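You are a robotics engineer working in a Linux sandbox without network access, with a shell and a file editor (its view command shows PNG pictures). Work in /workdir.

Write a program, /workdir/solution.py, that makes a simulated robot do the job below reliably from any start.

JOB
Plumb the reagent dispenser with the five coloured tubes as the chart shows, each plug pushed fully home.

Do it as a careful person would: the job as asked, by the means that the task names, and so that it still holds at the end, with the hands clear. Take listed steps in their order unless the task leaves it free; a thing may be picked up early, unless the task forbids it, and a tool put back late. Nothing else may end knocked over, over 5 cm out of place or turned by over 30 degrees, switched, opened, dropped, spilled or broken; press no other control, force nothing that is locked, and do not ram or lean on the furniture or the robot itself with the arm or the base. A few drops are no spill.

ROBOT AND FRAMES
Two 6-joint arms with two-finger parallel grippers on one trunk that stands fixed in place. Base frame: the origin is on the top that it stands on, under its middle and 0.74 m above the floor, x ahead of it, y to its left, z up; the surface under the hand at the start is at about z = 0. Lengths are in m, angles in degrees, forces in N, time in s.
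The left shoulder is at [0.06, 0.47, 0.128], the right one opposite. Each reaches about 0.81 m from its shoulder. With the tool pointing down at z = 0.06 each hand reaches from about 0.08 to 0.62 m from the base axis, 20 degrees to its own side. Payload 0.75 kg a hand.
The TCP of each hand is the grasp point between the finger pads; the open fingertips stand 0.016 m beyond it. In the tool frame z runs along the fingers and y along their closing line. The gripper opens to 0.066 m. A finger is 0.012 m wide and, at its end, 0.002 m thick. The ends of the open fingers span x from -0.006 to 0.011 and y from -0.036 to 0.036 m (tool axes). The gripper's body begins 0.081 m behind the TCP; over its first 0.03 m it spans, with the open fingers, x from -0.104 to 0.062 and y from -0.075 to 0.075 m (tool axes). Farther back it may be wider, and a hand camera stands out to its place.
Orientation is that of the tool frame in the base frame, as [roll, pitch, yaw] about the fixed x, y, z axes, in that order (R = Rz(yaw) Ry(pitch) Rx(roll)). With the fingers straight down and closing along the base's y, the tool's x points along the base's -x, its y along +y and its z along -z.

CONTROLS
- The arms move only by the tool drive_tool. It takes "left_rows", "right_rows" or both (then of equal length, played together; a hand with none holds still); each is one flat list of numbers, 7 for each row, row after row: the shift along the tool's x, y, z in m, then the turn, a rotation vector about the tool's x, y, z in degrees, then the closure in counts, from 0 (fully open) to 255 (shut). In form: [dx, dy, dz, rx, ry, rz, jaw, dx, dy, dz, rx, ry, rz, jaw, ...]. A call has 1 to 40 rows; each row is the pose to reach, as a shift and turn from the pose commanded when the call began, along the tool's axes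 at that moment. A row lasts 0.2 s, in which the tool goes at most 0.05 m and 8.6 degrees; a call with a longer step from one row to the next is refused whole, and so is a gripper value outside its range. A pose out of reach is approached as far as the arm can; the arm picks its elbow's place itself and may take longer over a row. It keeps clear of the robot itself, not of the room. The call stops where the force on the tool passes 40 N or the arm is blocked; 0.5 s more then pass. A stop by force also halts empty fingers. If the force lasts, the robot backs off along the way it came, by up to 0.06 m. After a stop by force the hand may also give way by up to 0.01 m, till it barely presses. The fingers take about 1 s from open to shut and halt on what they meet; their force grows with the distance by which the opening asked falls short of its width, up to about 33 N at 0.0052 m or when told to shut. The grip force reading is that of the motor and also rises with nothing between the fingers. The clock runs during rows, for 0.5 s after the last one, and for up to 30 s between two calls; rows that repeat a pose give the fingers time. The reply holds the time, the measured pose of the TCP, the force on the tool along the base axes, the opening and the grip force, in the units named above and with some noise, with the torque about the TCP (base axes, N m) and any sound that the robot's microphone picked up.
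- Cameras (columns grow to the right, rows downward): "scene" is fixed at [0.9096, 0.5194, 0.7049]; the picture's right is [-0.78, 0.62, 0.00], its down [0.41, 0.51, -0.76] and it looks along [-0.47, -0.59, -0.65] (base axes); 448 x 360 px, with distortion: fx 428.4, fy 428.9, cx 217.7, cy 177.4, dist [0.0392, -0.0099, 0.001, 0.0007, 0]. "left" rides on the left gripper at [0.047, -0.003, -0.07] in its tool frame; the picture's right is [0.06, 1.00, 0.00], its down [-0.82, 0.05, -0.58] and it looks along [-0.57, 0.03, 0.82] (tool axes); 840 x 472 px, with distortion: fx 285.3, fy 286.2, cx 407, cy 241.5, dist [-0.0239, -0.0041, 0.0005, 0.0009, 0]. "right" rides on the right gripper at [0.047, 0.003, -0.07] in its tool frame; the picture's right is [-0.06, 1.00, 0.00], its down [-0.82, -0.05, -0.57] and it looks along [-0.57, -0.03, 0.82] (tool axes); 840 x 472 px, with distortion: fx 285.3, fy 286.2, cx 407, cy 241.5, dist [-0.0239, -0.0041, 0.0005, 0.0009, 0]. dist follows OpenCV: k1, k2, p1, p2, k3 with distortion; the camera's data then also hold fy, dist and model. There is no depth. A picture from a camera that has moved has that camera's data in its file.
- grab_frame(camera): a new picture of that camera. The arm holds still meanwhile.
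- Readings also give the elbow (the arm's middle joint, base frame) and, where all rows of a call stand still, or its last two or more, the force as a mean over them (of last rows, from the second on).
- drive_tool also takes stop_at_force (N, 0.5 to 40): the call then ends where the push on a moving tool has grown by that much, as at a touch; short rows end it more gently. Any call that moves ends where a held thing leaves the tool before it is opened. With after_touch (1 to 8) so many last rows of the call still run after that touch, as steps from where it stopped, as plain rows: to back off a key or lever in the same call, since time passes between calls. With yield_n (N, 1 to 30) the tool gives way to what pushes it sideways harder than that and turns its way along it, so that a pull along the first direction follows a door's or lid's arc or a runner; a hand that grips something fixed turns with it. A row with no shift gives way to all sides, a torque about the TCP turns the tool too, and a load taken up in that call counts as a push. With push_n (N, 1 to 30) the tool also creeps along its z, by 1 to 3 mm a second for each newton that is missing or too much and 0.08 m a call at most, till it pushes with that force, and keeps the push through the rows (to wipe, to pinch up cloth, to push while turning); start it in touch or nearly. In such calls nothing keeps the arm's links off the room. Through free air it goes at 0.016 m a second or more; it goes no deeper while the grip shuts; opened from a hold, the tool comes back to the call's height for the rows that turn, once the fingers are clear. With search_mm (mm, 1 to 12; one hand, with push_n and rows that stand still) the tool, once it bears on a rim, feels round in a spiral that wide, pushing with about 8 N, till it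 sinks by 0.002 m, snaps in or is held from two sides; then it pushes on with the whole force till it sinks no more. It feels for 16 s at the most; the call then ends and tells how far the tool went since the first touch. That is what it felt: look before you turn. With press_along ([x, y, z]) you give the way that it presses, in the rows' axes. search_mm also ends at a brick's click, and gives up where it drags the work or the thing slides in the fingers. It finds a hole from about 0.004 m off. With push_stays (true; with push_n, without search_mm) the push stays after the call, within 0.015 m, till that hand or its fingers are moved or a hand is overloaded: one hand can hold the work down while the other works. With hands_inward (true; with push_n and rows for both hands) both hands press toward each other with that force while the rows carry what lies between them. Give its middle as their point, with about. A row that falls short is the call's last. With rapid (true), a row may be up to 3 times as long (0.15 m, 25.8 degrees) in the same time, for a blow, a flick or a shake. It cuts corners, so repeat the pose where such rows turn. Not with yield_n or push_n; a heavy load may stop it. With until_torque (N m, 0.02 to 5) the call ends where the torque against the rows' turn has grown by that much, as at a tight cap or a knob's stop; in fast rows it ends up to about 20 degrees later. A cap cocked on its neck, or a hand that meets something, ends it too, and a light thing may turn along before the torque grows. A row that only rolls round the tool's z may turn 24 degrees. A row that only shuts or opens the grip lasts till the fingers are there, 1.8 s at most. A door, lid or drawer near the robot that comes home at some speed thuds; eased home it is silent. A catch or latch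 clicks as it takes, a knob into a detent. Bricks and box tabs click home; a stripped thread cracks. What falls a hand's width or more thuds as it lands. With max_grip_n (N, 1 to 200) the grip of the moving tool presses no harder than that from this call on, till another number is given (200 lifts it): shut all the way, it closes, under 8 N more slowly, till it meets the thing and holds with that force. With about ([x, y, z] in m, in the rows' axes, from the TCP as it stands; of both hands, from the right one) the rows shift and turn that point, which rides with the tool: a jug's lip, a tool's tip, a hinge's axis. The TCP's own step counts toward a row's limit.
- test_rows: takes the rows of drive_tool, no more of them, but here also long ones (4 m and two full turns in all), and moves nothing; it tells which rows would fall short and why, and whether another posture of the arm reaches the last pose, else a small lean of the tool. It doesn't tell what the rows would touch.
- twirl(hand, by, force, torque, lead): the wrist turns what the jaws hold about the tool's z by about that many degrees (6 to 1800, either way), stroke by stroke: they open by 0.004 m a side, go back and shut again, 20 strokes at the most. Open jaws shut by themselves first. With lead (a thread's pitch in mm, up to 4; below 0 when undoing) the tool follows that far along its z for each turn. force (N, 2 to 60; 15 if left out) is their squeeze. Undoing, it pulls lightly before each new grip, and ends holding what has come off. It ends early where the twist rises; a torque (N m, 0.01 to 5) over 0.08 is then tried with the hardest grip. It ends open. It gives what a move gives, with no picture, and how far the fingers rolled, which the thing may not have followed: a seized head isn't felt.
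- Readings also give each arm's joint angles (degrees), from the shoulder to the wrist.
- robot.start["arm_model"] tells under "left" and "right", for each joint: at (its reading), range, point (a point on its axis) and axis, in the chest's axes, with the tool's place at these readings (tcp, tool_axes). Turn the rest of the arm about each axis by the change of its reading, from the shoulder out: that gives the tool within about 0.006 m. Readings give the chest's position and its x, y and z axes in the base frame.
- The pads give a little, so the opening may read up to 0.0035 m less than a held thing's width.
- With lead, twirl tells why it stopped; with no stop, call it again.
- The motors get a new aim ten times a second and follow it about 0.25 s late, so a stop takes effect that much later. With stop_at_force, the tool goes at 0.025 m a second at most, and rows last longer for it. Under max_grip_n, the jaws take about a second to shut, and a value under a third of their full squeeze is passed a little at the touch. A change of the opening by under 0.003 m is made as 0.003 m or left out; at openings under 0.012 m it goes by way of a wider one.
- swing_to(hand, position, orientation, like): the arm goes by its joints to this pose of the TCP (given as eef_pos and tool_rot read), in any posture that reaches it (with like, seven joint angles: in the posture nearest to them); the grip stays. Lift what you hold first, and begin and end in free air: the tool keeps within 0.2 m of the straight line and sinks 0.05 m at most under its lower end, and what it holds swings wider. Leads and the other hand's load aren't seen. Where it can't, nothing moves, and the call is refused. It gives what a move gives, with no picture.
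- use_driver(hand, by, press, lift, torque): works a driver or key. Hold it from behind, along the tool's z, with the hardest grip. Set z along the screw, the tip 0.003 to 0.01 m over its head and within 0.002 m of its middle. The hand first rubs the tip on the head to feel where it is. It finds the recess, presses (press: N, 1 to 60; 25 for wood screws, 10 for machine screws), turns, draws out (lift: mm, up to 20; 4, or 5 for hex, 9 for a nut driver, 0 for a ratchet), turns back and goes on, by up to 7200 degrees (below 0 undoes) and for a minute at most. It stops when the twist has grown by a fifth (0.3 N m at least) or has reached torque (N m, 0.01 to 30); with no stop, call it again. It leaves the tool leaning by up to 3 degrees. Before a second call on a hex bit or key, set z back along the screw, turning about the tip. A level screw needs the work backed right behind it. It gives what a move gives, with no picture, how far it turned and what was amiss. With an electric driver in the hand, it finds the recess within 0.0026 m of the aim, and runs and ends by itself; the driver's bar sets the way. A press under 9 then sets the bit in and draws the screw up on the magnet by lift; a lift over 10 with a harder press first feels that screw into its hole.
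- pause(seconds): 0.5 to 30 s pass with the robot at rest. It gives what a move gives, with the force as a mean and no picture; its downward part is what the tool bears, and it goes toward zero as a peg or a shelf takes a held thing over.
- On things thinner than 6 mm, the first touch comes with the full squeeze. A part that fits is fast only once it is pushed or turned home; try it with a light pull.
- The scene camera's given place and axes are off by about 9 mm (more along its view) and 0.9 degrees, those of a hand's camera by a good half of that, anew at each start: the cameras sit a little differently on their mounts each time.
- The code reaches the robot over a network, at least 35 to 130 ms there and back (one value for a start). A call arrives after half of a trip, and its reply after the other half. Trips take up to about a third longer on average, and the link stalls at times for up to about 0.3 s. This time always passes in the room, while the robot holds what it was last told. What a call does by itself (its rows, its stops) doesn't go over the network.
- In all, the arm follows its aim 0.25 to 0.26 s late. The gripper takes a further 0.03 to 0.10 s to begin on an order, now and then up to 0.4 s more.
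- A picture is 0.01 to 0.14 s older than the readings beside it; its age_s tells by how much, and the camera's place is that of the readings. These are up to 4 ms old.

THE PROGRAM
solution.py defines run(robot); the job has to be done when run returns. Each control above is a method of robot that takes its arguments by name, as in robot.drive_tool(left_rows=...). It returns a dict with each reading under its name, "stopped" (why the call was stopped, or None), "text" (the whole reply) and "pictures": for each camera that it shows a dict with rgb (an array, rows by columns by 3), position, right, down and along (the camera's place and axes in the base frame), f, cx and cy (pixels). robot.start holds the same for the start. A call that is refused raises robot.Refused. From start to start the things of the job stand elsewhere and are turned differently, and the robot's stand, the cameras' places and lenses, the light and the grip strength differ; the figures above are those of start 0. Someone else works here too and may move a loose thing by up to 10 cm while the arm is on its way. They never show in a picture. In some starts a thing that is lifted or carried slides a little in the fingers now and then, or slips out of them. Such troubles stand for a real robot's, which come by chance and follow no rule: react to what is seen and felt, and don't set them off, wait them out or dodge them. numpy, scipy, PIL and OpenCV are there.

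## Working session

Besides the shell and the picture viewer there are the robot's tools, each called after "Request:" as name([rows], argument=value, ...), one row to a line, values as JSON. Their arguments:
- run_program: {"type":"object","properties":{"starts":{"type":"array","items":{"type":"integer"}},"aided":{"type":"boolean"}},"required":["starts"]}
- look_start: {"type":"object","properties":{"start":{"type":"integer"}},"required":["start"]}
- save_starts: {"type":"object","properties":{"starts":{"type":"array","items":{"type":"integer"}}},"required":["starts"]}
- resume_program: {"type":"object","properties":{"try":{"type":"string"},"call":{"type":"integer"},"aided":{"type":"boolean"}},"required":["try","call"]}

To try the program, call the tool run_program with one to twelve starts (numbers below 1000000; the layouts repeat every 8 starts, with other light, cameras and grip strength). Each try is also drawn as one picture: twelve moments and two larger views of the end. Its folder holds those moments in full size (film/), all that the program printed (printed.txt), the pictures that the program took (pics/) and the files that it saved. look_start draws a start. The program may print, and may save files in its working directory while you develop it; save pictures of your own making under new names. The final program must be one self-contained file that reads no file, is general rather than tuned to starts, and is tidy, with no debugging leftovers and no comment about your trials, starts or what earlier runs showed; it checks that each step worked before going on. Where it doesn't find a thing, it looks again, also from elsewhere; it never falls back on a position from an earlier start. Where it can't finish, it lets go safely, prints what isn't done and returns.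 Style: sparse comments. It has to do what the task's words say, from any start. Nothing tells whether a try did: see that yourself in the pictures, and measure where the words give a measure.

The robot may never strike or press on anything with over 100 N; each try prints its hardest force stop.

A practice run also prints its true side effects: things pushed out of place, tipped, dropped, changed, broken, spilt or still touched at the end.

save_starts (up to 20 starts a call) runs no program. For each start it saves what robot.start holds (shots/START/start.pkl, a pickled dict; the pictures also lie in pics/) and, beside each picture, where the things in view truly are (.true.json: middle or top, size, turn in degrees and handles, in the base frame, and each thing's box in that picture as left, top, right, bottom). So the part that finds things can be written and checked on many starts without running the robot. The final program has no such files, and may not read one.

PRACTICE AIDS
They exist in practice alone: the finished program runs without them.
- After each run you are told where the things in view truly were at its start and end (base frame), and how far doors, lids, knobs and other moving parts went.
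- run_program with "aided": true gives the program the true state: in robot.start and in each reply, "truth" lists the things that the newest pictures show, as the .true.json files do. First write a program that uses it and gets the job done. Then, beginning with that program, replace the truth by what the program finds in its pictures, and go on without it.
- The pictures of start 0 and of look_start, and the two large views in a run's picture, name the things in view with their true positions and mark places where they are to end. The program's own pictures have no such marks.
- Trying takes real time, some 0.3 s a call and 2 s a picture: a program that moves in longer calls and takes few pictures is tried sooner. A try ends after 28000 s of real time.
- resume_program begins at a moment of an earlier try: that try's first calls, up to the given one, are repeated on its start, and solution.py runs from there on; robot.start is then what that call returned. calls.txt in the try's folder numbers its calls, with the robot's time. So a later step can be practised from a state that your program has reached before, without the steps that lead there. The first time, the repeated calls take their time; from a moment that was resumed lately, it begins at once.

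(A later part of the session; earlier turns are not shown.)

View /workdir/tmp/h.png

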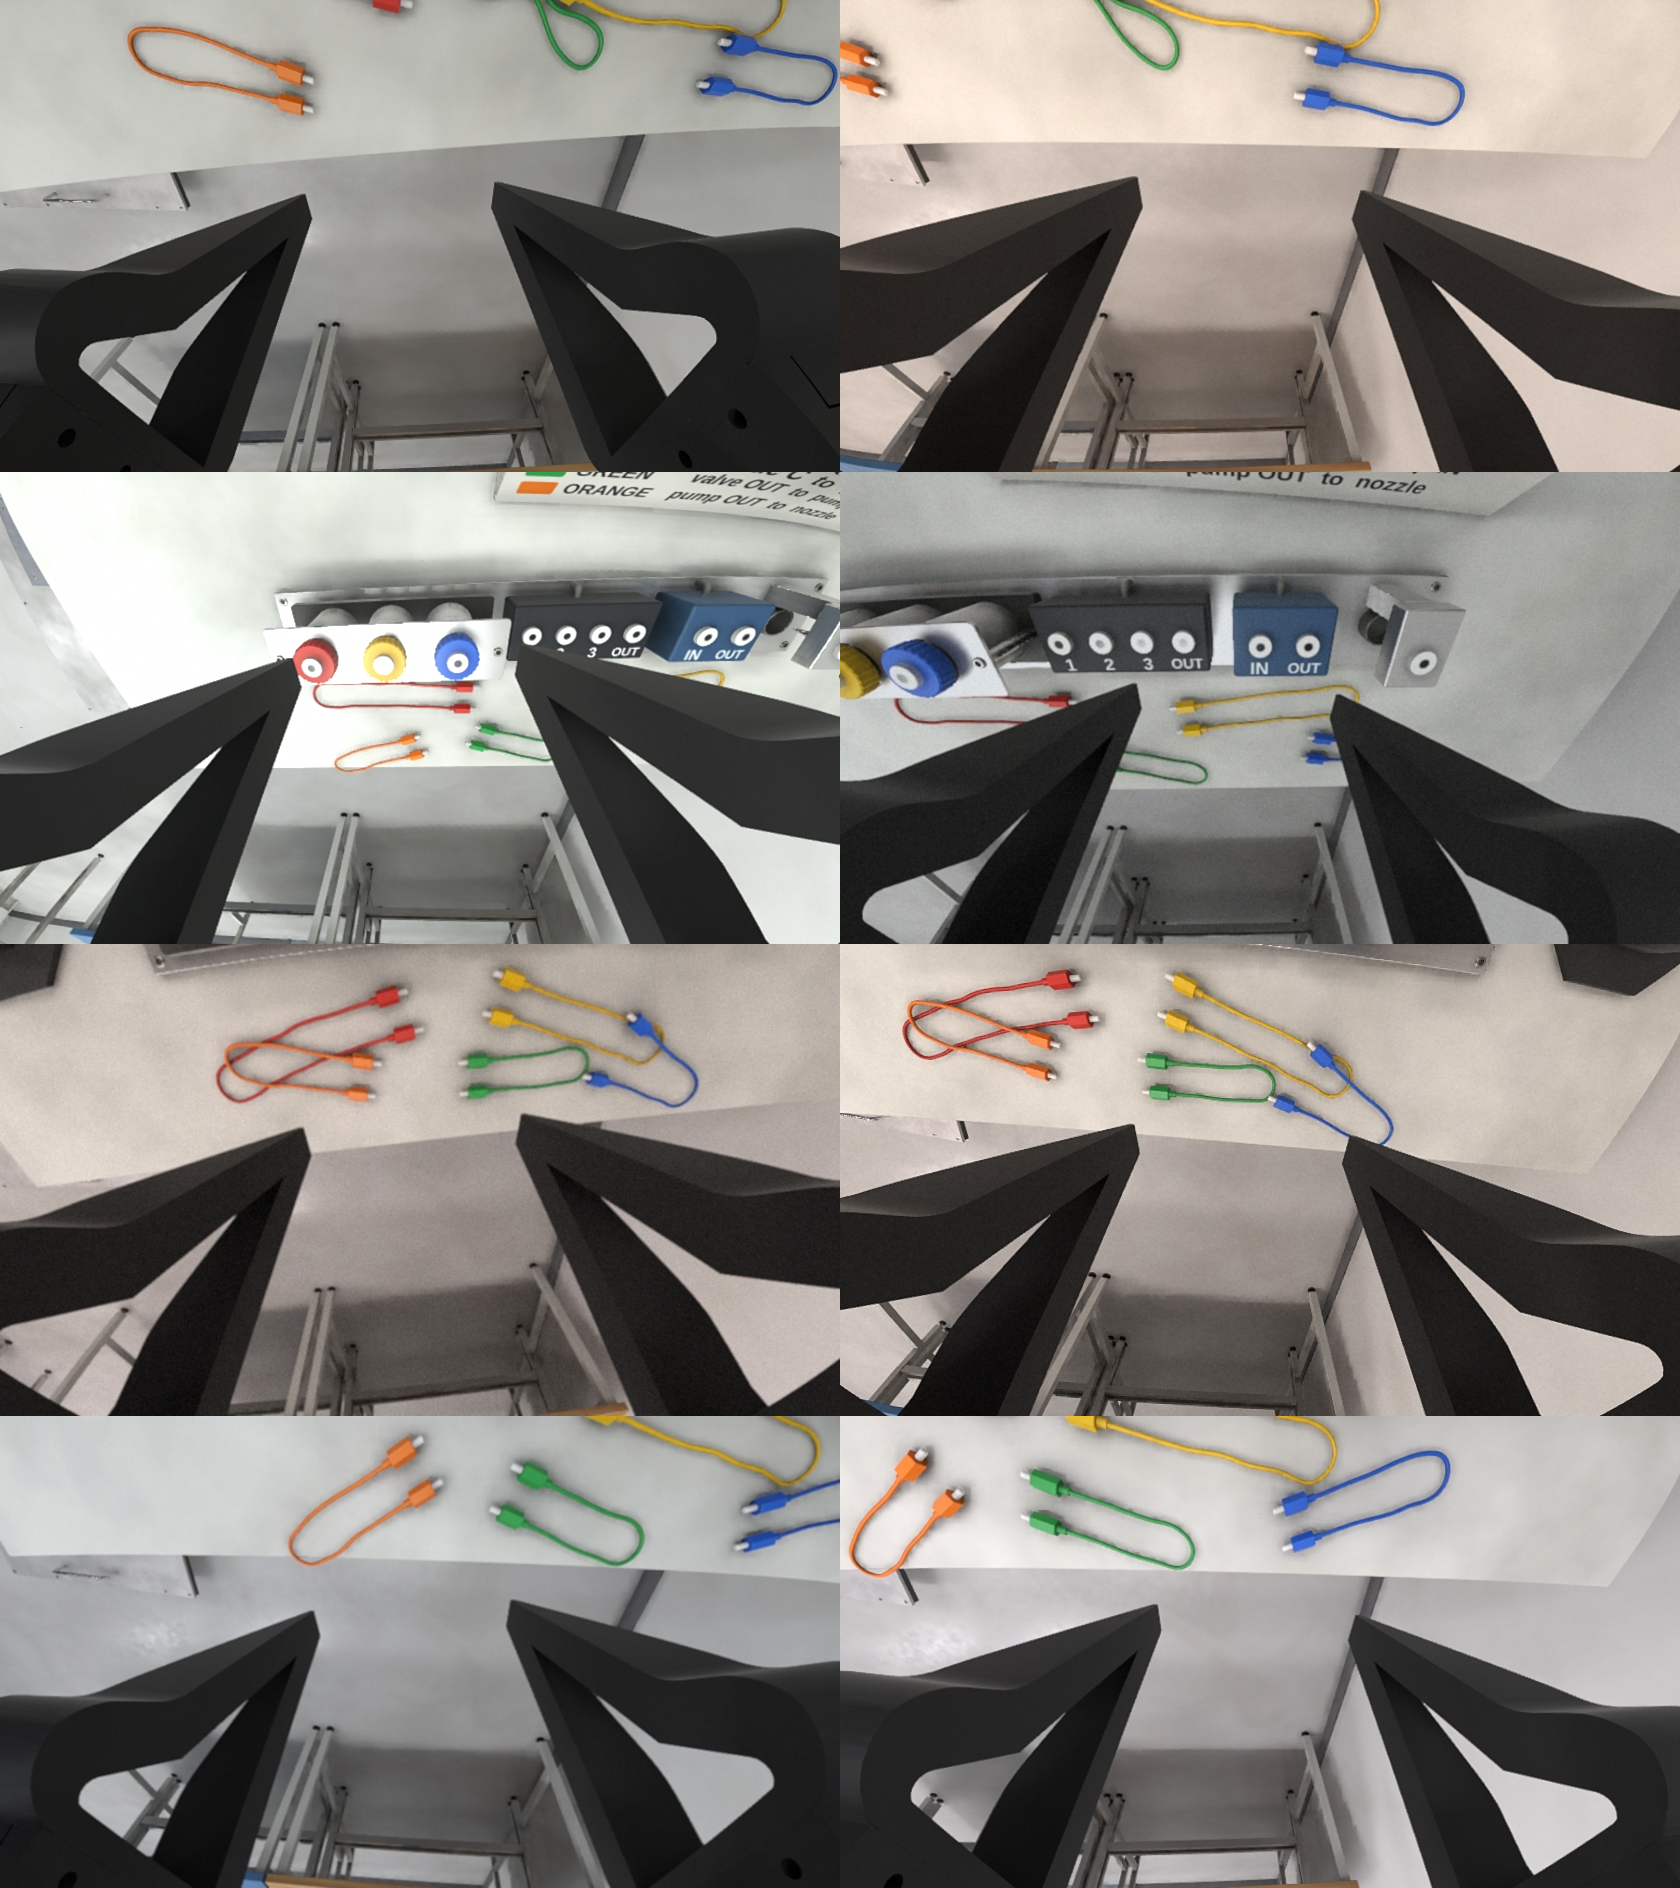

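```bash
mkdir -p /workdir/dev && cd /workdir/dev && cat > kin.py <<'EOF'
import numpy as np
from scipy.spatial.transform import Rotation as Rot
def unit(v):
    v=np.asarray(v,float); return v/np.linalg.norm(v)
def rotv(v): return Rot.from_rotvec(v).as_matrix()
def rot(axis,deg): return rotv(unit(axis)*np.radians(deg))
def rpy2R(r): return Rot.from_euler('xyz',r,degrees=True).as_matrix()
def R2rpy(R): return Rot.from_matrix(R).as_euler('xyz',degrees=True)
def logR(R): return Rot.from_matrix(R).as_rotvec()
def ortho(M):
    u,_,v=np.linalg.svd(M); return u@v
J=[0,1,3,4,5,6]
class Model:
    def __init__(s,m,chest):
        s.at=np.array(m['at'])[J]; s.rng=np.array(m['range'])[J]
        s.pt=np.array(m['point'])[J]+chest; s.ax=np.array([unit(a) for a in np.array(m['axis'])[J]])
        s.p=np.array(m['tcp'])+chest; s.R=ortho(np.array(m['tool_axes']).T)
    def fk(s,q,full=False):
        R=np.eye(3);t=np.zeros(3);P=[];A=[]
        for i in range(6):
            P.append(R@s.pt[i]+t);A.append(R@s.ax[i])
            Q=rot(s.ax[i],q[i]-s.at[i]); t=t+R@(s.pt[i]-Q@s.pt[i]); R=R@Q
        if full: return R@s.p+t,R@s.R,np.array(P),np.array(A)
        return R@s.p+t,R@s.R
EOF
python3 -c "
from kin import *
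import pickle
np.set_printoptions(precision=4,suppress=True)
for i in (0,1,2):
  d=pickle.load(open(f'../shots/{i}/start.pkl','rb'))
  for h in ('left','right'):
    m=Model(d['arm_model'][h],np.array(d['chest position']))
    p,R,P,A=m.fk(np.zeros(6),True)
    if i==0: print(h,p,'\n',R,'\n',P,'\n',A)
    R=rpy2R(d[h+'_tool_rot']); c=d['pictures'][h]
    print(h,'cam',R.T@(c['position']-d[h+'_eef_pos']),R.T@c['right'],R.T@c['along'],c['dist'], np.degrees(logR(R.T@m.R)))
"
```

```text
left [0.1196 0.47   0.9277] 
 [[ 1.      0.0008 -0.0008]
 [-0.0008  1.      0.0001]
 [ 0.0008 -0.0001  1.    ]] 
 [[0.0601 0.47   0.0799]
 [0.0601 0.47   0.1279]
 [0.1197 0.47   0.4279]
 [0.1197 0.47   0.6279]
 [0.1197 0.4701 0.7279]
 [0.1197 0.47   0.8327]] 
 [[ 0.      0.     -1.    ]
 [ 0.      1.      0.    ]
 [ 0.      1.     -0.    ]
 [-0.0001 -0.     -1.    ]
 [ 0.      1.     -0.0001]
 [-0.     -0.     -1.    ]]
left cam [ 0.0473 -0.0027 -0.0699] [ 0.0593  0.9983 -0.0005] [-0.5739  0.0346  0.8182] [-0.0239 -0.0041  0.0005  0.0009  0.    ] [-0.0476 -0.0392  0.033 ]
right [ 0.1196 -0.47    0.9277] 
 [[ 1.     -0.0011 -0.0007]
 [ 0.0011  1.      0.    ]
 [ 0.0007 -0.      1.    ]] 
 [[ 0.0601 -0.47    0.0799]
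 [ 0.0601 -0.47    0.1279]
 [ 0.1197 -0.47    0.4279]
 [ 0.1197 -0.47    0.628 ]
 [ 0.1197 -0.47    0.7279]
 [ 0.1197 -0.47    0.8328]] 
 [[ 0.      0.      1.    ]
 [-0.0001  1.      0.    ]
 [-0.0001  1.     -0.    ]
 [ 0.0001  0.      1.    ]
 [-0.0002  1.     -0.    ]
 [ 0.0001  0.      1.    ]]
right cam [ 0.0482  0.002  -0.0698] [-0.0604  0.9982  0.    ] [-0.5726 -0.0347  0.8191] [-0.0239 -0.0041  0.0005  0.0009  0.    ] [-0.0261  0.0374  0.0283]
left cam [ 0.0475 -0.0029 -0.0702] [0.059  0.9982 0.0004] [-0.5752  0.0338  0.8174] [-0.0239 -0.0041  0.0005  0.0009  0.    ] [ 0.0078 -0.0274  0.0488]
right cam [ 0.0485  0.0037 -0.0697] [-0.0601  0.9982  0.0007] [-0.5744 -0.0353  0.8178] [-0.0239 -0.0041  0.0005  0.0009  0.    ] [0.0278 0.0291 0.0241]
left cam [ 0.0475 -0.0029 -0.07  ] [0.0595 0.9982 0.0002] [-0.5746  0.0341  0.8178] [-0.0239 -0.0041  0.0005  0.0009  0.    ] [-0.0277 -0.0109  0.0707]
right cam [ 0.0479  0.0018 -0.0697] [-0.0582  0.9983  0.0011] [-0.5744 -0.0345  0.8179] [-0.0239 -0.0041  0.0005  0.0009  0.    ] [ 0.0116  0.0152 -0.0109]
```

```bash
cd /workdir/dev && cat >> kin.py <<'EOF'

def Rz(d):
    c,s=np.cos(np.radians(d)),np.sin(np.radians(d)); return np.array([[c,-s,0],[s,c,0],[0,0,1.]])
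def Ry(d):
    c,s=np.cos(np.radians(d)),np.sin(np.radians(d)); return np.array([[c,0,s],[0,1.,0],[-s,0,c]])
def Rx(d):
    c,s=np.cos(np.radians(d)),np.sin(np.radians(d)); return np.array([[1.,0,0],[0,c,-s],[0,s,c]])
SH={'left':np.array([.06,.47,.128]),'right':np.array([.06,-.47,.128])}
SG={'left':-1,'right':1}
LO=np.array([-175,-104,2,-175,-105,-175.]);HI=np.array([175,70,178,175,126,175.])
def fk(h,q):
    s=SG[h];A=Rz(s*q[0]);e=SH[h]+A@Ry(q[1])@[.0596,0,.3];B=A@Ry(q[1]+q[2]);w=e+B[:,2]*.3
    R=B@Rz(s*q[3])@Ry(q[4])@Rz(s*q[5]);return w+.2*R[:,2],R
def ik(h,p,R):
    s=SG[h];w=np.asarray(p)-.2*R[:,2]-SH[h];r=np.hypot(w[0],w[1]);L1=np.hypot(.0596,.3);d=np.linalg.norm(w)
    c=(d*d-L1*L1-.09)/(2*L1*.3)
    if abs(c)>1: return []
    off=np.degrees(np.arctan2(.0596,.3));g=np.arccos(c)
    q2=np.degrees(np.arctan2(r,w[2])-np.arctan2(.3*np.sin(g),L1+.3*np.cos(g)))-off;q3=np.degrees(g)+off
    az=np.degrees(np.arctan2(w[1],w[0]));M=(Rz(az)@Ry(q2+q3)).T@R;out=[]
    for f in (1,-1):
        b=f*np.degrees(np.arccos(np.clip(M[2,2],-1,1)));a=np.degrees(np.arctan2(f*M[1,2],f*M[0,2]));c=np.degrees(np.arctan2(f*M[2,1],-f*M[2,0]))
        q=np.array([s*az,q2,q3,s*a,b,s*c])
        if (q>=LO).all() and (q<=HI).all(): out.append(q)
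    return out
EOF
cat > lib0.py <<'EOF'
import numpy as np, pickle, time
from kin import *
np.set_printoptions(precision=4,suppress=True,linewidth=160)
class Rec:
    def __init__(s,robot): s.r=robot; s.last=dict(robot.start); s.log=[]
    def call(s,name,**k):
        t=time.time(); r=getattr(s.r,name)(**k); s.last.update(r)
        s.log.append((name,k,r)); s.dt=time.time()-t
        return r
    def pose(s,h): return np.array(s.last[h+'_eef_pos']),rpy2R(s.last[h+'_tool_rot'])
    def q(s,h): return np.array(s.last[h+'_joint angles'])[J]
    def swing(s,h,p,R):
        sol=ik(h,p,R)
        if not sol: print('no ik',h,p); return None
        q=min(sol,key=lambda q:np.abs(q-s.q(h)).max())
        try: r=s.call('swing_to',hand=h,position=list(map(float,p)),orientation=list(map(float,R2rpy(R))),like=list(map(float,np.insert(q,2,0))))
        except s.r.Refused as e: print('refused',e); return None
        pm,Rm=s.pose(h); print('swing',h,np.array(p),'err',(pm-p)*1e3,np.degrees(logR(Rm@R.T)),'dq',s.q(h)-q,'t',r['time'],'real %.1f'%s.dt,r['stopped'],s.last[h+'_wrist_force'])
        return r
    def grab(s,c):
        r=s.call('grab_frame',camera=c); print('grab',c,'real %.1f'%s.dt,'t',r.get('time')); return r
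    def save(s): pickle.dump(s.log,open('log.pkl','wb'))
EOF
cat > ../solution.py <<'EOF'
import sys,os; sys.path.insert(0,'/workdir/dev')
from lib0 import *
def run(robot):
    print(os.getcwd())
    b=Rec(robot)
    r=b.grab('scene'); print(r['text']); print(r.keys())
    b.swing('right',[.33,-.3,.25],Rz(10)@Ry(180))
    b.grab('right')
    for p,yaw,pit in [([.37,.1,.2],0,180),([.36,0.0,.14],0,185),([.36,.16,.16],0,185),([.36,.26,.19],0,180),([.40,.0,.2],-45,160),([.42,.1,.2],-90,160),([.55,.18,.1],-30,180),([.47,.03,.06],-60,170),([.47,.0,.05],-90,140)]:
        r=b.swing('left',p,Rz(yaw)@Ry(pit)); b.grab('left')
    print(r['text'])
    b.swing('left',[.45,.1,.25],Rz(-40)@Ry(180))
    b.swing('left',[.4,.3,.25],Rz(-40)@Ry(180))
    for p,yaw,pit in [([.37,-.2,.22],0,180),([.37,-.08,.2],0,185),([.37,-.25,.18],0,175),([.38,-.1,.2],45,160),([.55,-.17,.1],30,175),([.48,-.13,.07],60,170)]:
        b.swing('right',p,Rz(yaw)@Ry(pit)); b.grab('right')
    b.swing('right',[.45,-.15,.28],Rz(0)@Ry(180))
    b.swing('left',[.45,.05,.3],Rz(-90)@Ry(115)); b.grab('left')
    b.swing('right',[.45,-.15,.28],Rz(90)@Ry(180)); b.grab('left')
    b.swing('right',[.45,-.15,.28],Rz(-90)@Ry(180)); b.grab('left')
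    b.grab('scene')
    b.save()
EOF
```

```text
(no output)
```

Request:
run_program(starts=[2], aided=true)

```text
start 2: the program ran to its end; ended at 28 s after 39 calls; force stops 0; side effects: none; picture: runs/002_start2/film.png
truly, at the start (base frame, m): red tube middle [0.478, -0.254, 0.003]; red plug middle [0.501, -0.132, 0.007], turned -81.0 degrees; red plug middle [0.465, -0.13, 0.007], turned -81.0 degrees; yellow tube middle [0.48, 0.137, 0.003]; yellow plug middle [0.51, 0.022, 0.007], turned -68.0 degrees; yellow plug middle [0.475, 0.018, 0.007], turned -93.0 degrees; blue tube middle [0.556, 0.274, 0.003]; blue plug middle [0.562, 0.186, 0.007], turned -94.0 degrees; blue plug middle [0.526, 0.191, 0.007], turned -94.0 degrees; green tube middle [0.584, -0.021, 0.003]; green plug middle [0.574, -0.105, 0.007], turned -107.0 degrees; green plug middle [0.54, -0.093, 0.007], turned -98.0 degrees; orange tube middle [0.604, -0.29, 0.003]; orange plug middle [0.593, -0.202, 0.007], turned -63.0 degrees; orange plug middle [0.559, -0.214, 0.007], turned -66.0 degrees; tubing chart middle [0.171, 0.101, 0.133], turned 86.0 degrees
truly, at the end (base frame, m): red tube middle [0.478, -0.254, 0.003]; red plug middle [0.501, -0.132, 0.007], turned -81.0 degrees; red plug middle [0.465, -0.13, 0.007], turned -81.0 degrees; yellow tube middle [0.48, 0.137, 0.003]; yellow plug middle [0.51, 0.022, 0.007], turned -68.0 degrees; yellow plug middle [0.475, 0.018, 0.007], turned -93.0 degrees; blue tube middle [0.556, 0.274, 0.003]; blue plug middle [0.562, 0.186, 0.007], turned -94.0 degrees; blue plug middle [0.526, 0.191, 0.007], turned -94.0 degrees; green tube middle [0.584, -0.021, 0.003]; green plug middle [0.574, -0.105, 0.007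], turned -107.0 degrees; green plug middle [0.54, -0.093, 0.007], turned -98.0 degrees; orange tube middle [0.604, -0.29, 0.003]; orange plug middle [0.593, -0.202, 0.007], turned -63.0 degrees; orange plug middle [0.559, -0.214, 0.007], turned -66.0 degrees; rinse bottle middle [0.375, -0.157, 0.064], turned 90.0 degrees
2, -7.2, -1.9]
grab left real 1.0 t None
time: 14.8
left_eef_pos: [0.4638, 0.0009, 0.0246]
left_tool_rot: [-177.7, 37.9, 91.1]
left_wrist_force: [9.2, -7.2, -1.9]
left_moment: [0.09, 0.06, -0.01]
left_width: 0.0661
left_finger_force: 0.0
left_joint angles: [40.2, 46.2, 0.0, 65.5, 39.4, 50.2, -70.5]
left_elbow: [0.2571, 0.304, 0.2929]
right_eef_pos: [0.3303, -0.2986, 0.2432]
right_tool_rot: [-179.6, -1.0, -170.2]
right_wrist_force: [3.6, 2.4, 1.5]
right_moment: [-0.02, 0.05, -0.08]
right_width: 0.0661
right_finger_force: 0.0
right_joint angles: [32.4, -6.7, 0.0, 94.8, 0.0, 93.0, 22.5]
right_elbow: [0.0799, -0.4568, 0.4328]
chest position: [-0.0001, 0.0001, 0.1281]
chest axes: [[1.0, 0.0, 0.0], [0.0, 1.0, 0.0], [0.0, 0.0, 1.0]]
no ik left [0.45, 0.1, 0.25]
swing left [0.4  0.3  0.25] err [ 2.  -3.6 -9.9] [ 0.5347  1.2506 -0.4954] dq [ 0.3349  1.5093  0.0844  0.1    -0.1938 -0.2651] t 16.6 real 0.7 None [5.4, -2.7, 2.2]
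swing right [ 0.37 -0.2   0.22] err [-2.2 -3.7 -8.2] [-1.1031  1.1971  0.3115] dq [-0.1548  0.3216  1.3267  0.      0.0517 -0.5548] t 17.7 real 0.5 None [-4.3, -4.9, -2.4]
grab right real 1.0 t None
swing right [ 0.37 -0.08  0.2 ] err [  0.5  -2.9 -10.4] [-0.9956  0.8     0.0941] dq [-0.2843  0.2709  1.6232 -0.0327 -0.5836 -0.4817] t 19.1 real 0.6 None [-8.0, -9.4, -3.6]
grab right real 0.8 t None
swing right [ 0.37 -0.25  0.18] err [-0.5  3.1 -9.1] [-0.7965  1.5007 -0.1593] dq [ 0.2583  1.6655 -0.2974  0.2806  0.4137  0.2741] t 21.0 real 0.8 None [4.3, 4.7, 0.5]
grab right real 1.0 t None
swing right [ 0.38 -0.1   0.2 ] err [ -2.7  -4.2 -11. ] [-1.473   1.215  -0.4652] dq [-0.0175  0.4901  1.059  -0.1     0.4753  0.443 ] t 22.2 real 0.6 None [-3.4, -4.5, -2.5]
grab right real 0.9 t None
swing right [ 0.55 -0.17  0.1 ] err [ -3.7  -2.5 -12.2] [-0.9705  1.2876 -0.2146] dq [ 0.077   0.4111  1.4708 -0.167  -0.2837  0.1737] t 23.8 real 0.7 None [-9.8, -6.7, -1.9]
grab right real 1.1 t None
swing right [ 0.48 -0.13  0.07] err [ -0.6  -3.1 -19.3] [-1.3281  1.6913 -0.4748] dq [-0.1868  2.1251 -0.1522 -0.0507  0.1296  0.2851] t 25.2 real 0.6 None [8.3, 6.2, -0.4]
grab right real 0.8 t None
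no ik right [0.45, -0.15, 0.28]
swing left [0.45 0.05 0.3 ] err [  1.7   3.4 -13.7] [1.4785 1.0725 0.1381] dq [-0.2729  0.4813  0.9156 -0.7597  0.2656  0.0994] t 27.2 real 0.9 None [-6.2, 4.2, -0.8]
grab left real 1.1 t None
no ik right [0.45, -0.15, 0.28]
grab left real 0.8 t None
no ik right [0.45, -0.15, 0.28]
grab left real 0.8 t None
grab scene real 0.4 t None
```

```bash
cd /workdir/runs/002_start2; ls . pics film; head -c 5000 printed.txt; cat calls.txt | head -8
```

```text
.:
calls.txt
film
film.png
log.pkl
pics
printed.txt
solution.py

film:
00_0s.png
01_0s.png
02_0s.png
03_6s.png
04_12s.png
05_12s.png
06_18s.png
07_18s.png
08_24s.png
09_28s.png
10_28s.png
11_28s.png

pics:
000_left.json
000_left.png
000_right.json
000_right.png
000_scene.json
000_scene.png
001_scene.json
001_scene.png
003_right.json
003_right.png
005_left.json
005_left.png
007_left.json
007_left.png
010_left.json
010_left.png
012_left.json
012_left.png
014_left.json
014_left.png
016_left.json
016_left.png
019_left.json
019_left.png
021_left.json
021_left.png
023_left.json
023_left.png
027_right.json
027_right.png
029_right.json
029_right.png
031_right.json
031_right.png
033_right.json
033_right.png
036_right.json
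036_right.png
038_right.json
038_right.png
040_left.json
040_left.png
041_left.json
041_left.png
042_left.json
042_left.png
043_scene.json
043_scene.png
/workdir/runs/002_start2
grab scene real 0.5 t None
taken
dict_keys(['stopped', 'text', 'taken', 'truth', 'pictures'])
swing right [ 0.33 -0.3   0.25] err [ 1.2  3.  -6.6] [-0.5652  0.9168 -0.2965] dq [ 0.3043  1.1756  0.0273  0.     -0.1028  0.5043] t 1.3 real 0.6 None [5.0, 2.8, 2.2]
grab right real 0.8 t None
swing left [0.37 0.1  0.2 ] err [ -0.5  -1.3 -12.2] [ 1.1     0.9    -0.0086] dq [ 0.1575  1.2587  0.4307  0.     -0.1893  0.0575] t 2.3 real 0.4 None [4.2, -5.3, 2.8]
grab left real 0.9 t None
swing left [0.36 0.   0.14] err [  2.7   2.8 -11.6] [1.2932 0.5034 0.181 ] dq [-0.2655  0.2904  1.7604 -0.3224 -0.6981 -0.3154] t 4.0 real 0.8 None [1.5, -1.6, 0.4]
grab left real 1.1 t None
swing left [0.36 0.16 0.16] err [ -1.9  -2.4 -12.9] [ 1.2928  1.2011 -0.0269] dq [ 0.3786  1.7151  0.1033  0.002  -0.0067  0.3073] t 6.0 real 0.9 None [5.2, -6.5, 0.5]
grab left real 0.9 t None
swing left [0.36 0.26 0.19] err [ 0.  -2.3 -9. ] [0.8963 1.4023 0.289 ] dq [ 0.208   1.5181 -0.0336  0.1     0.2155  0.408 ] t 7.2 real 0.5 None [4.3, -3.3, 2.0]
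grab left real 0.9 t None
swing left [0.4 0.  0.2] err [ -0.9   3.6 -12.6] [1.3354 1.2106 0.4327] dq [-0.2294  0.4674  1.3056  0.1869  0.1062  0.271 ] t 8.9 real 0.7 None [-6.0, 7.6, -2.2]
grab left real 0.9 t None
swing left [0.42 0.1  0.2 ] err [  1.   -1.3 -17.6] [ 1.6933  1.5189 -0.025 ] dq [ 0.2448  2.1406 -0.1973 -0.4287  0.3829  0.2024] t 10.6 real 0.7 None [7.1, -6.3, 1.6]
grab left real 1.0 t None
swing left [0.55 0.18 0.1 ] err [ -3.2   1.  -11.2] [ 0.6307  1.484  -0.2972] dq [-0.0186  0.8053  0.6279  0.2     0.2668 -0.3186] t 12.0 real 0.6 None [-11.0, 6.8, -1.3]
grab left real 1.2 t None
swing left [0.47 0.03 0.06] err [ -6.3  -1.5 -17.3] [ 1.4864  1.4264 -0.1782] dq [ 0.566   1.7802 -0.1441 -0.0322  0.4708  0.3191] t 13.3 real 0.5 None [5.1, -7.3, -0.2]
grab left real 0.9 t None
swing left [0.47 0.   0.05] err [ -6.2   0.9 -25.4] [ 2.0824  1.8088 -0.3462] dq [ 0.4129  2.383  -0.1529 -0.7691  0.2273  0.6076] t 14.8 real 0.6 None [9.2, -7.2, -1.9]
grab left real 1.0 t None
time: 14.8
left_eef_pos: [0.4638, 0.0009, 0.0246]
left_tool_rot: [-177.7, 37.9, 91.1]
left_wrist_force: [9.2, -7.2, -1.9]
left_moment: [0.09, 0.06, -0.01]
left_width: 0.0661
left_finger_force: 0.0
left_joint angles: [40.2, 46.2, 0.0, 65.5, 39.4, 50.2, -70.5]
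left_elbow: [0.2571, 0.304, 0.2929]
right_eef_pos: [0.3303, -0.2986, 0.2432]
right_tool_rot: [-179.6, -1.0, -170.2]
right_wrist_force: [3.6, 2.4, 1.5]
right_moment: [-0.02, 0.05, -0.08]
right_width: 0.0661
right_finger_force: 0.0
right_joint angles: [32.4, -6.7, 0.0, 94.8, 0.0, 93.0, 22.5]
right_elbow: [0.0799, -0.4568, 0.4328]
chest position: [-0.0001, 0.0001, 0.1281]
chest axes: [[1.0, 0.0, 0.0], [0.0, 1.0, 0.0], [0.0, 0.0, 1.0]]
no ik left [0.45, 0.1, 0.25]
swing left [0.4  0.3  0.25] err [ 2.  -3.6 -9.9] [ 0.5347  1.2506 -0.4954] dq [ 0.3349  1.5093  0.0844  0.1    -0.1938 -0.2651] t 16.6 real 0.7 None [5.4, -2.7, 2.2]
swing right [ 0.37 -0.2   0.22] err [-2.2 -3.7 -8.2] [-1.1031  1.1971  0.3115] dq [-0.1548  0.3216  1.3267  0.      0.0517 -0.5548] t 17.7 real 0.5 None [-4.3, -4.9, -2.4]
grab right real 1.0 t None
swing right [ 0.37 -0.08  0.2 ] err [  0.5  -2.9 -10.4] [-0.9956  0.8     0.0941] dq [-0.2843  0.2709  1.6232 -0.0327 -0.5836 -0.4817] t 19.1 real 0.6 None [-8.0, -9.4, -3.6]
grab right real 0.8 t None
swing right [ 0.37 -0.25  0.18] err [-0.5  3.1 -9.1] [-0.7965  1.5007 -0.1593] dq [ 0.2583  1.6655 -0.2974  0.2806  0.4137  0.2741] t 21.0 real 0.8 None [4.3, 4.7, 0.5]
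grab right real 1.0 t None
swing right [ 0.38 -0.1   0.2 ] err [ -2.7  -4.2 -11. ] [-1.473   1.215  -0.4652] dq [-0.0175  0.4901  1.059  -0.1     0.4753  0.443 ] t 22.2 real 0.6 None [-3.4, -4.5, -2.5]
grab right real 0.9 t None
swing right [ 0.55 -0.17  0.1 ] err [ -3.7  -2.5 -12.2] [-0.9705  1.2876 -0.2146] dq [ 0.077   0.4111  1.4708 -0.167  -0.2837  0.1737] t 23.8 real 0.7 None [-9.8, -6.7, -1.9]
grab right real 1.1 t None
swing right [ 0.48 -0.13  0.07] err [ -0.6  -3.1 -19.3] [-1.3281  1.6913 -0.4748] dq [-0.1868  2.1251 -0.1522 -0.0507  0.1296  0.2851] t 25.2 real 0.6 None [8.3, 6.2, -0.4]
grab right real 0.8 t None
no ik right [0.45, -0.15, 0.28]
swing left [0.45 0.05 0.3 ] err [  1.7   3.4 -13.7] [1.4785 1.0725 0.1381] dq [-0.2729  0.4813  0.9156 -0.7597  0.2656  0.0994] t 27.2 real 0.9 None [-6.2, 4.2, -0.8]
grab left real 1.1 t None
no ik right [0.45, -0.15, 0.28]
grab left real 0.8 t None
no ik right [0.45, -0.15, 0.28]
grab left real 0.8 t None
grab scene real 0.4 t None
1 0.1 s grab_frame
2 1.3 s swing_to
3 1.4 s grab_frame
4 2.3 s swing_to
5 2.4 s grab_frame
6 4.0 s swing_to
7 4.0 s grab_frame
8 6.0 s swing_to
```

View /workdir/runs/002_start2/film.png

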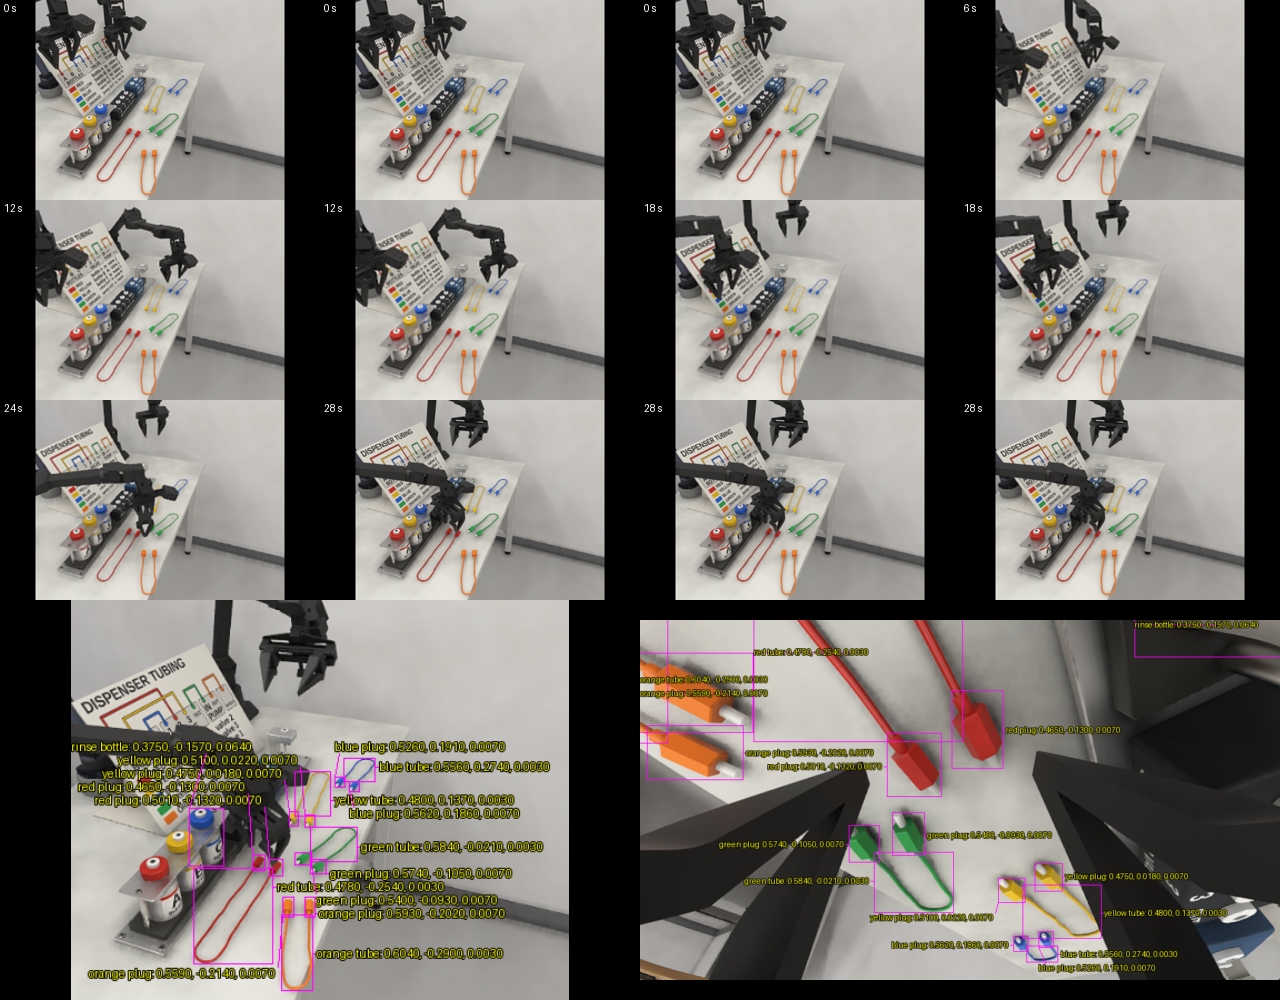

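```bash
cd /workdir; cat > dev/mont.py <<'EOF'
import sys,cv2,numpy as np
def mont(files,out,cols=2,scale=1.0,crop=None):
    ims=[]
    for f in files:
        im=cv2.imread(f) if isinstance(f,str) else f
        if crop: im=im[crop[1]:crop[3],crop[0]:crop[2]]
        im=cv2.resize(im,None,fx=scale,fy=scale,interpolation=cv2.INTER_CUBIC if scale>1 else cv2.INTER_AREA)
        if isinstance(f,str): cv2.putText(im,f.split('/')[-1][:-4],(4,14),0,.5,(255,0,255),1)
        ims.append(im)
    H=max(i.shape[0] for i in ims);W=max(i.shape[1] for i in ims)
    o=np.zeros((H*((len(ims)+cols-1)//cols),W*cols,3),np.uint8)
    for k,i in enumerate(ims): o[k//cols*H:k//cols*H+i.shape[0],k%cols*W:k%cols*W+i.shape[1]]=i
    cv2.imwrite(out,o)
if __name__=='__main__':
    a=sys.argv[1:];crop=None
    if a[0].startswith('c'): crop=list(map(int,a.pop(0)[1:].split(',')))
    mont(a[2:],'/workdir/tmp/m.png',int(a[0]),float(a[1]),crop)
EOF
cd runs/002_start2/pics; python3 /workdir/dev/mont.py 2 1 007_left.png 010_left.png 012_left.png 016_left.png 021_left.png 023_left.png 031_right.png 040_left.png
```

```text
(no output)
```

View /workdir/tmp/m.png

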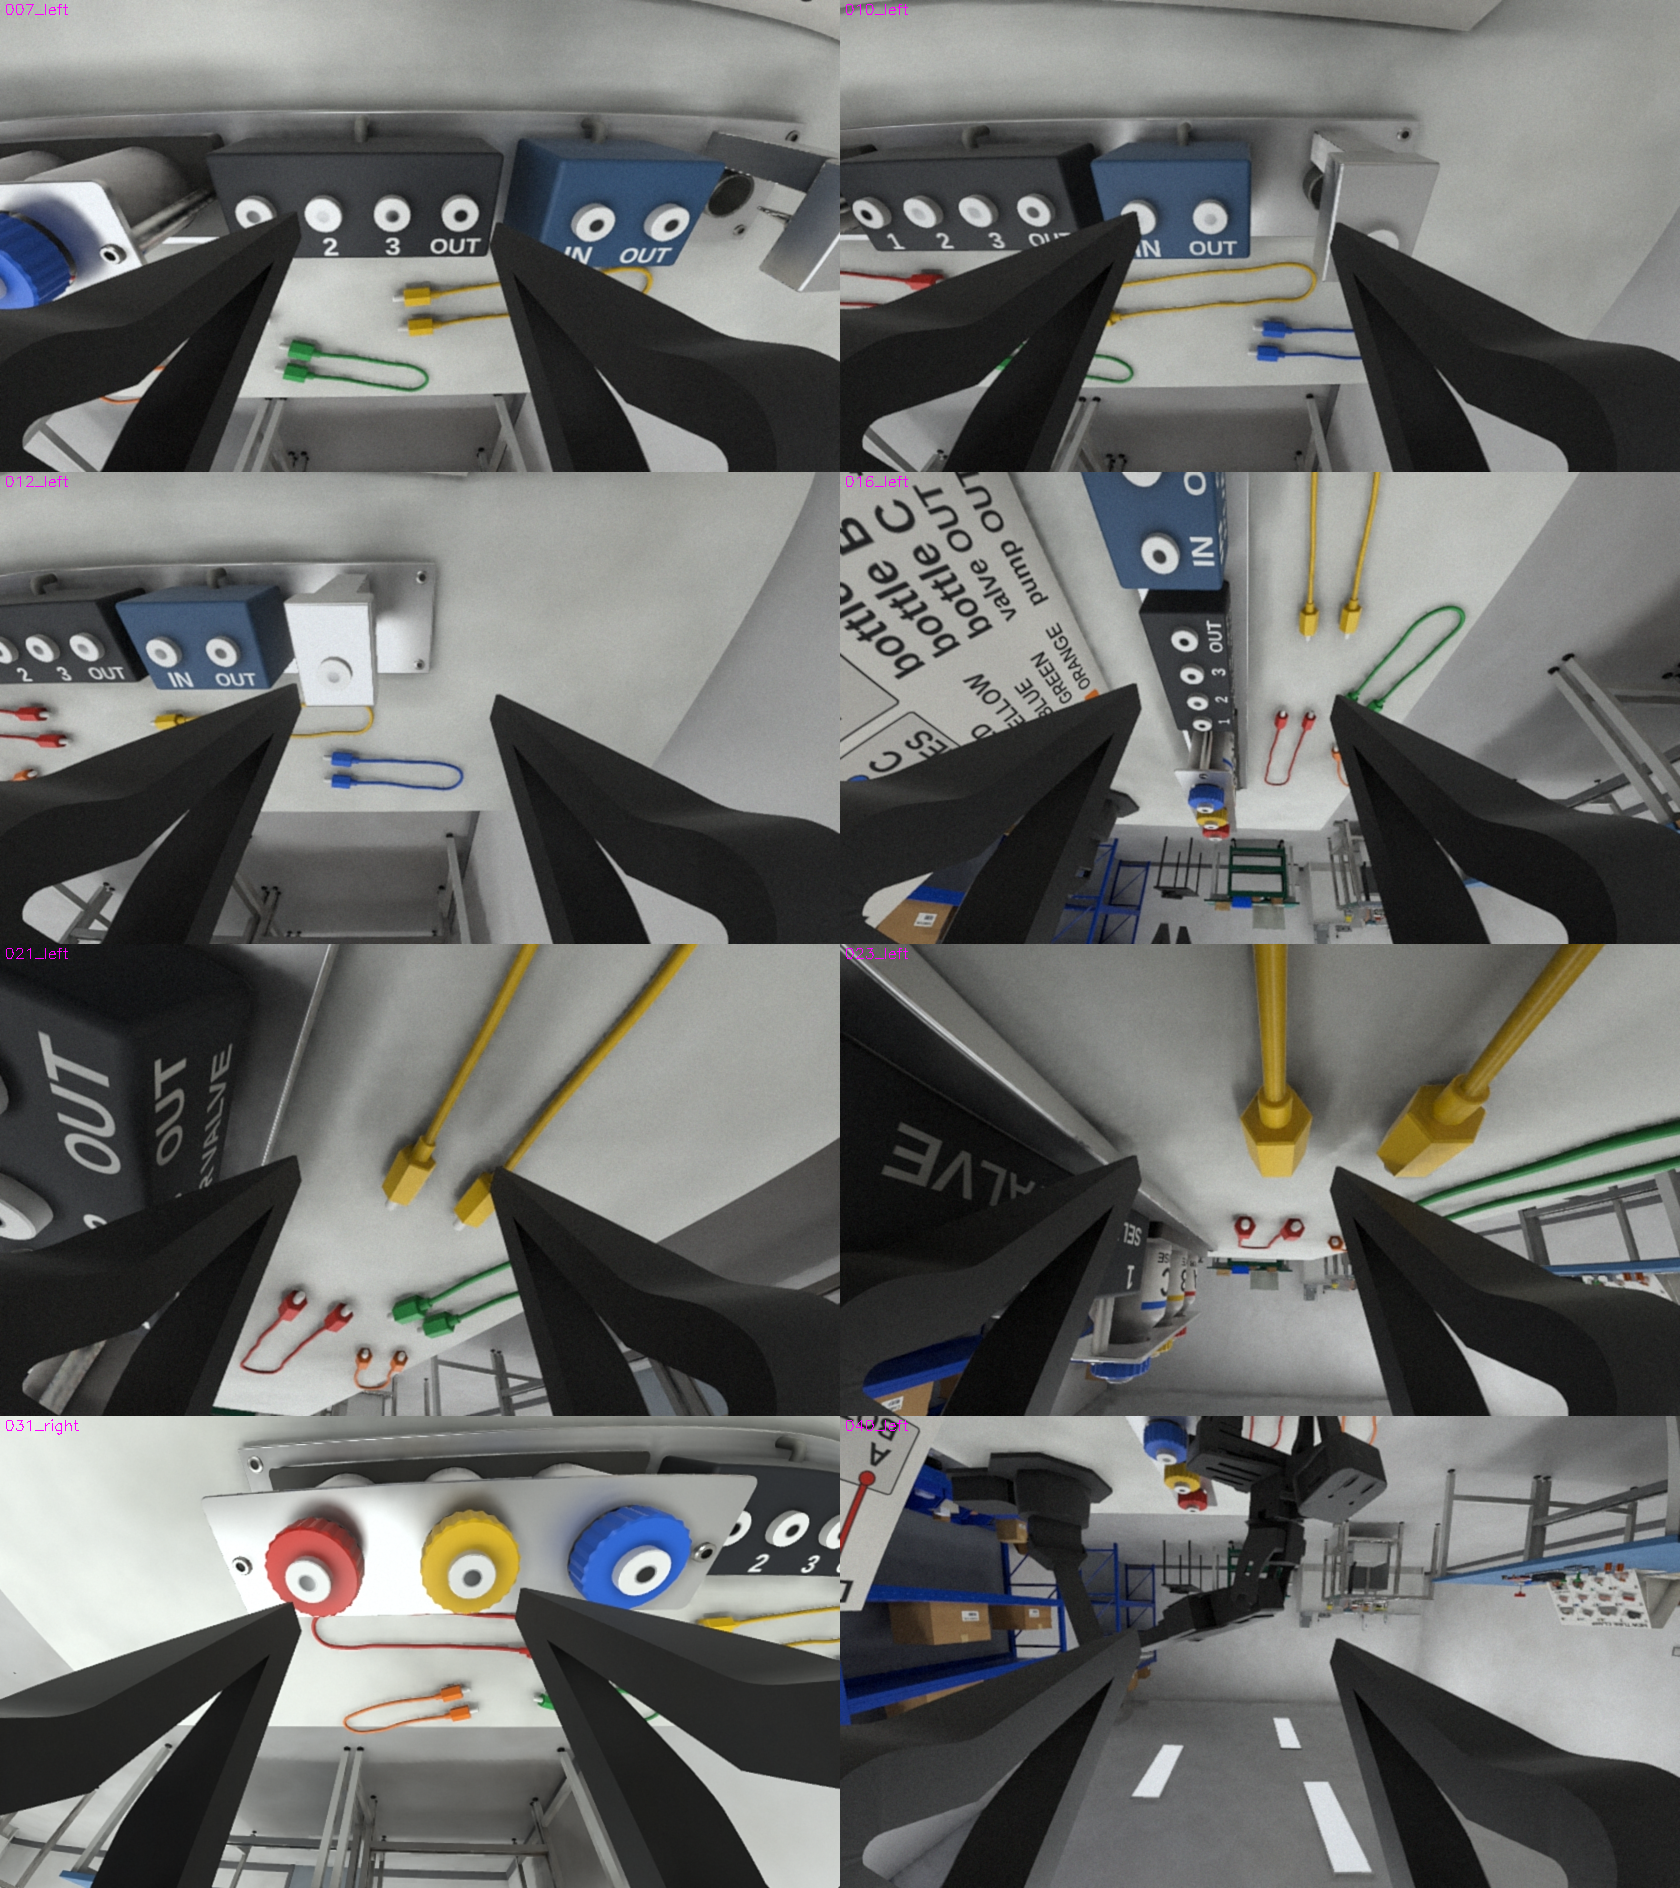

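```bash
cd /workdir/dev && cat > cam.py <<'EOF'
import numpy as np, cv2, json, pickle
from kin import *
np.set_printoptions(precision=4,suppress=True,linewidth=170)
class Cam:
    def __init__(s,d,rgb=None):
        s.p=np.array(d['position'],float); s.R=ortho(np.array([d['right'],d['down'],d['along']]).T)
        s.f=np.array([d['f'],d['fy']]); s.c=np.array([d['cx'],d['cy']]); s.k=np.array(d['dist']); s.rgb=d.get('rgb',rgb)
    def moved(s,x):
        import copy; c=copy.copy(s); c.p=s.p+x[:3]; c.R=rotv(x[3:6])@s.R; return c
    def proj(s,P):
        Q=(np.asarray(P,float)-s.p)@s.R; x=Q[...,0]/Q[...,2]; y=Q[...,1]/Q[...,2]; r=x*x+y*y; k=s.k
        g=1+k[0]*r+k[1]*r*r
        return np.stack([x*g+2*k[2]*x*y+k[3]*(r+2*x*x),y*g+k[2]*(r+2*y*y)+2*k[3]*x*y],-1)*s.f+s.c
    def ray(s,uv):
        K=np.array([[s.f[0],0,s.c[0]],[0,s.f[1],s.c[1]],[0,0,1]]); uv=np.asarray(uv,float)
        n=cv2.undistortPointsIter(uv.reshape(-1,1,2),K,s.k,None,None,(3,30,1e-9)).reshape(uv.shape)
        return np.concatenate([n,np.ones(n.shape[:-1]+(1,))],-1)@s.R.T
    def plane(s,uv,z):
        d=s.ray(uv); return s.p+d*((z-s.p[2])/d[...,2:3])
def loadlog(run):
    L=pickle.load(open(run+'/log.pkl','rb')); out=[]; last={}
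    for n,k,r in L:
        last.update(r)
        if n=='grab_frame': out.append(dict(name=k['camera'],cam=Cam(r['pictures'][k['camera']]),st=dict(last),truth=r.get('truth')))
    return out
EOF
python3 -c "
from cam import *
V=loadlog('../runs/002_start2')
print(V[3]['truth'])
for i,v in enumerate(V):
    if v['name']=='scene': continue
    im=v['cam'].rgb; hsv=cv2.cvtColor(im,cv2.COLOR_RGB2HSV)
    print(i,v['name'],v['cam'].p, [ (t['name'],t['box']) for t in v['truth'] if 'plug' in t['name']][:2])
"
cd ../runs/002_start2/pics; python3 /workdir/dev/mont.py c180,80,840,320 1 2.5 007_left.png 012_left.png 031_right.png
```

```text
[{'name': 'red tube', 'centre': [0.478, -0.254, 0.003], 'corners': [[0.46, -0.344, 0.002], [0.49, -0.347, 0.002], [0.5, -0.151, 0.007], [0.464, -0.149, 0.007]], 'top_z': 0.007}, {'name': 'red plug', 'centre': [0.501, -0.132, 0.007], 'size': [0.014, 0.016, 0.04], 'yaw': -81.0, 'tilt': 90, 'foot_top_z': [0.0, 0.014]}, {'name': 'red plug', 'centre': [0.465, -0.13, 0.007], 'size': [0.014, 0.016, 0.04], 'yaw': -81.0, 'tilt': 90, 'foot_top_z': [0.0, 0.014]}, {'name': 'yellow tube', 'centre': [0.48, 0.137, 0.003], 'corners': [[0.458, 0.222, 0.002], [0.473, 0.037, 0.007], [0.508, 0.041, 0.007], [0.486, 0.223, 0.002]], 'top_z': 0.007}, {'name': 'yellow plug', 'centre': [0.51, 0.022, 0.007], 'size': [0.014, 0.016, 0.04], 'yaw': -68.0, 'tilt': 90, 'foot_top_z': [0.0, 0.014]}, {'name': 'yellow plug', 'centre': [0.475, 0.018, 0.007], 'size': [0.014, 0.016, 0.04], 'yaw': -93.0, 'tilt': 90, 'foot_top_z': [0.0, 0.014]}, {'name': 'blue tube', 'centre': [0.556, 0.274, 0.003], 'corners': [[0.529, 0.21, 0.007], [0.565, 0.205, 0.007], [0.579, 0.324, 0.002], [0.549, 0.327, 0.002]], 'top_z': 0.007}, {'name': 'blue plug', 'centre': [0.562, 0.186, 0.007], 'size': [0.014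, 0.016, 0.04], 'yaw': -94.0, 'tilt': 90, 'foot_top_z': [0.0, 0.014]}, {'name': 'blue plug', 'centre': [0.526, 0.191, 0.007], 'size': [0.014, 0.016, 0.04], 'yaw': -94.0, 'tilt': 90, 'foot_top_z': [0.0, 0.014]}, {'name': 'green tube', 'centre': [0.584, -0.021, 0.003], 'corners': [[0.546, -0.075, 0.007], [0.58, -0.087, 0.007], [0.613, 0.022, 0.002], [0.589, 0.031, 0.002]], 'top_z': 0.007}, {'name': 'green plug', 'centre': [0.574, -0.105, 0.007], 'size': [0.014, 0.016, 0.04], 'yaw': -107.0, 'tilt': 90, 'foot_top_z': [0.0, 0.014]}, {'name': 'green plug', 'centre': [0.54, -0.093, 0.007], 'size': [0.014, 0.016, 0.04], 'yaw': -98.0, 'tilt': 90, 'foot_top_z': [0.0, 0.014]}, {'name': 'orange tube', 'centre': [0.604, -0.29, 0.003], 'corners': [[0.565, -0.232, 0.007], [0.615, -0.347, 0.002], [0.637, -0.334, 0.002], [0.599, -0.22, 0.007]], 'top_z': 0.007}, {'name': 'orange plug', 'centre': [0.593, -0.202, 0.007], 'size': [0.014, 0.016, 0.04], 'yaw': -63.0, 'tilt': 90, 'foot_top_z': [0.0, 0.014]}, {'name': 'orange plug', 'centre': [0.559, -0.214, 0.007], 'size': [0.014, 0.016, 0.04], 'yaw': -66.0, 'tilt': 90, 'foot_top_z': [0.0, 0.014]}, {'name': 'rinse bottle', 'centre': [0.375, -0.157, 0.064], 'size': [0.056, 0.056, 0.111], 'yaw': 90.0, 'tilt': 0, 'foot_top_z': [0.008, 0.119]}]Traceback (most recent call last):
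  File "<string>", line 8, in <module>
    print(i,v['name'],v['cam'].p, [ (t['name'],t['box']) for t in v['truth'] if 'plug' in t['name']][:2])
                                               ~^^^^^^^
KeyError: 'box'
```

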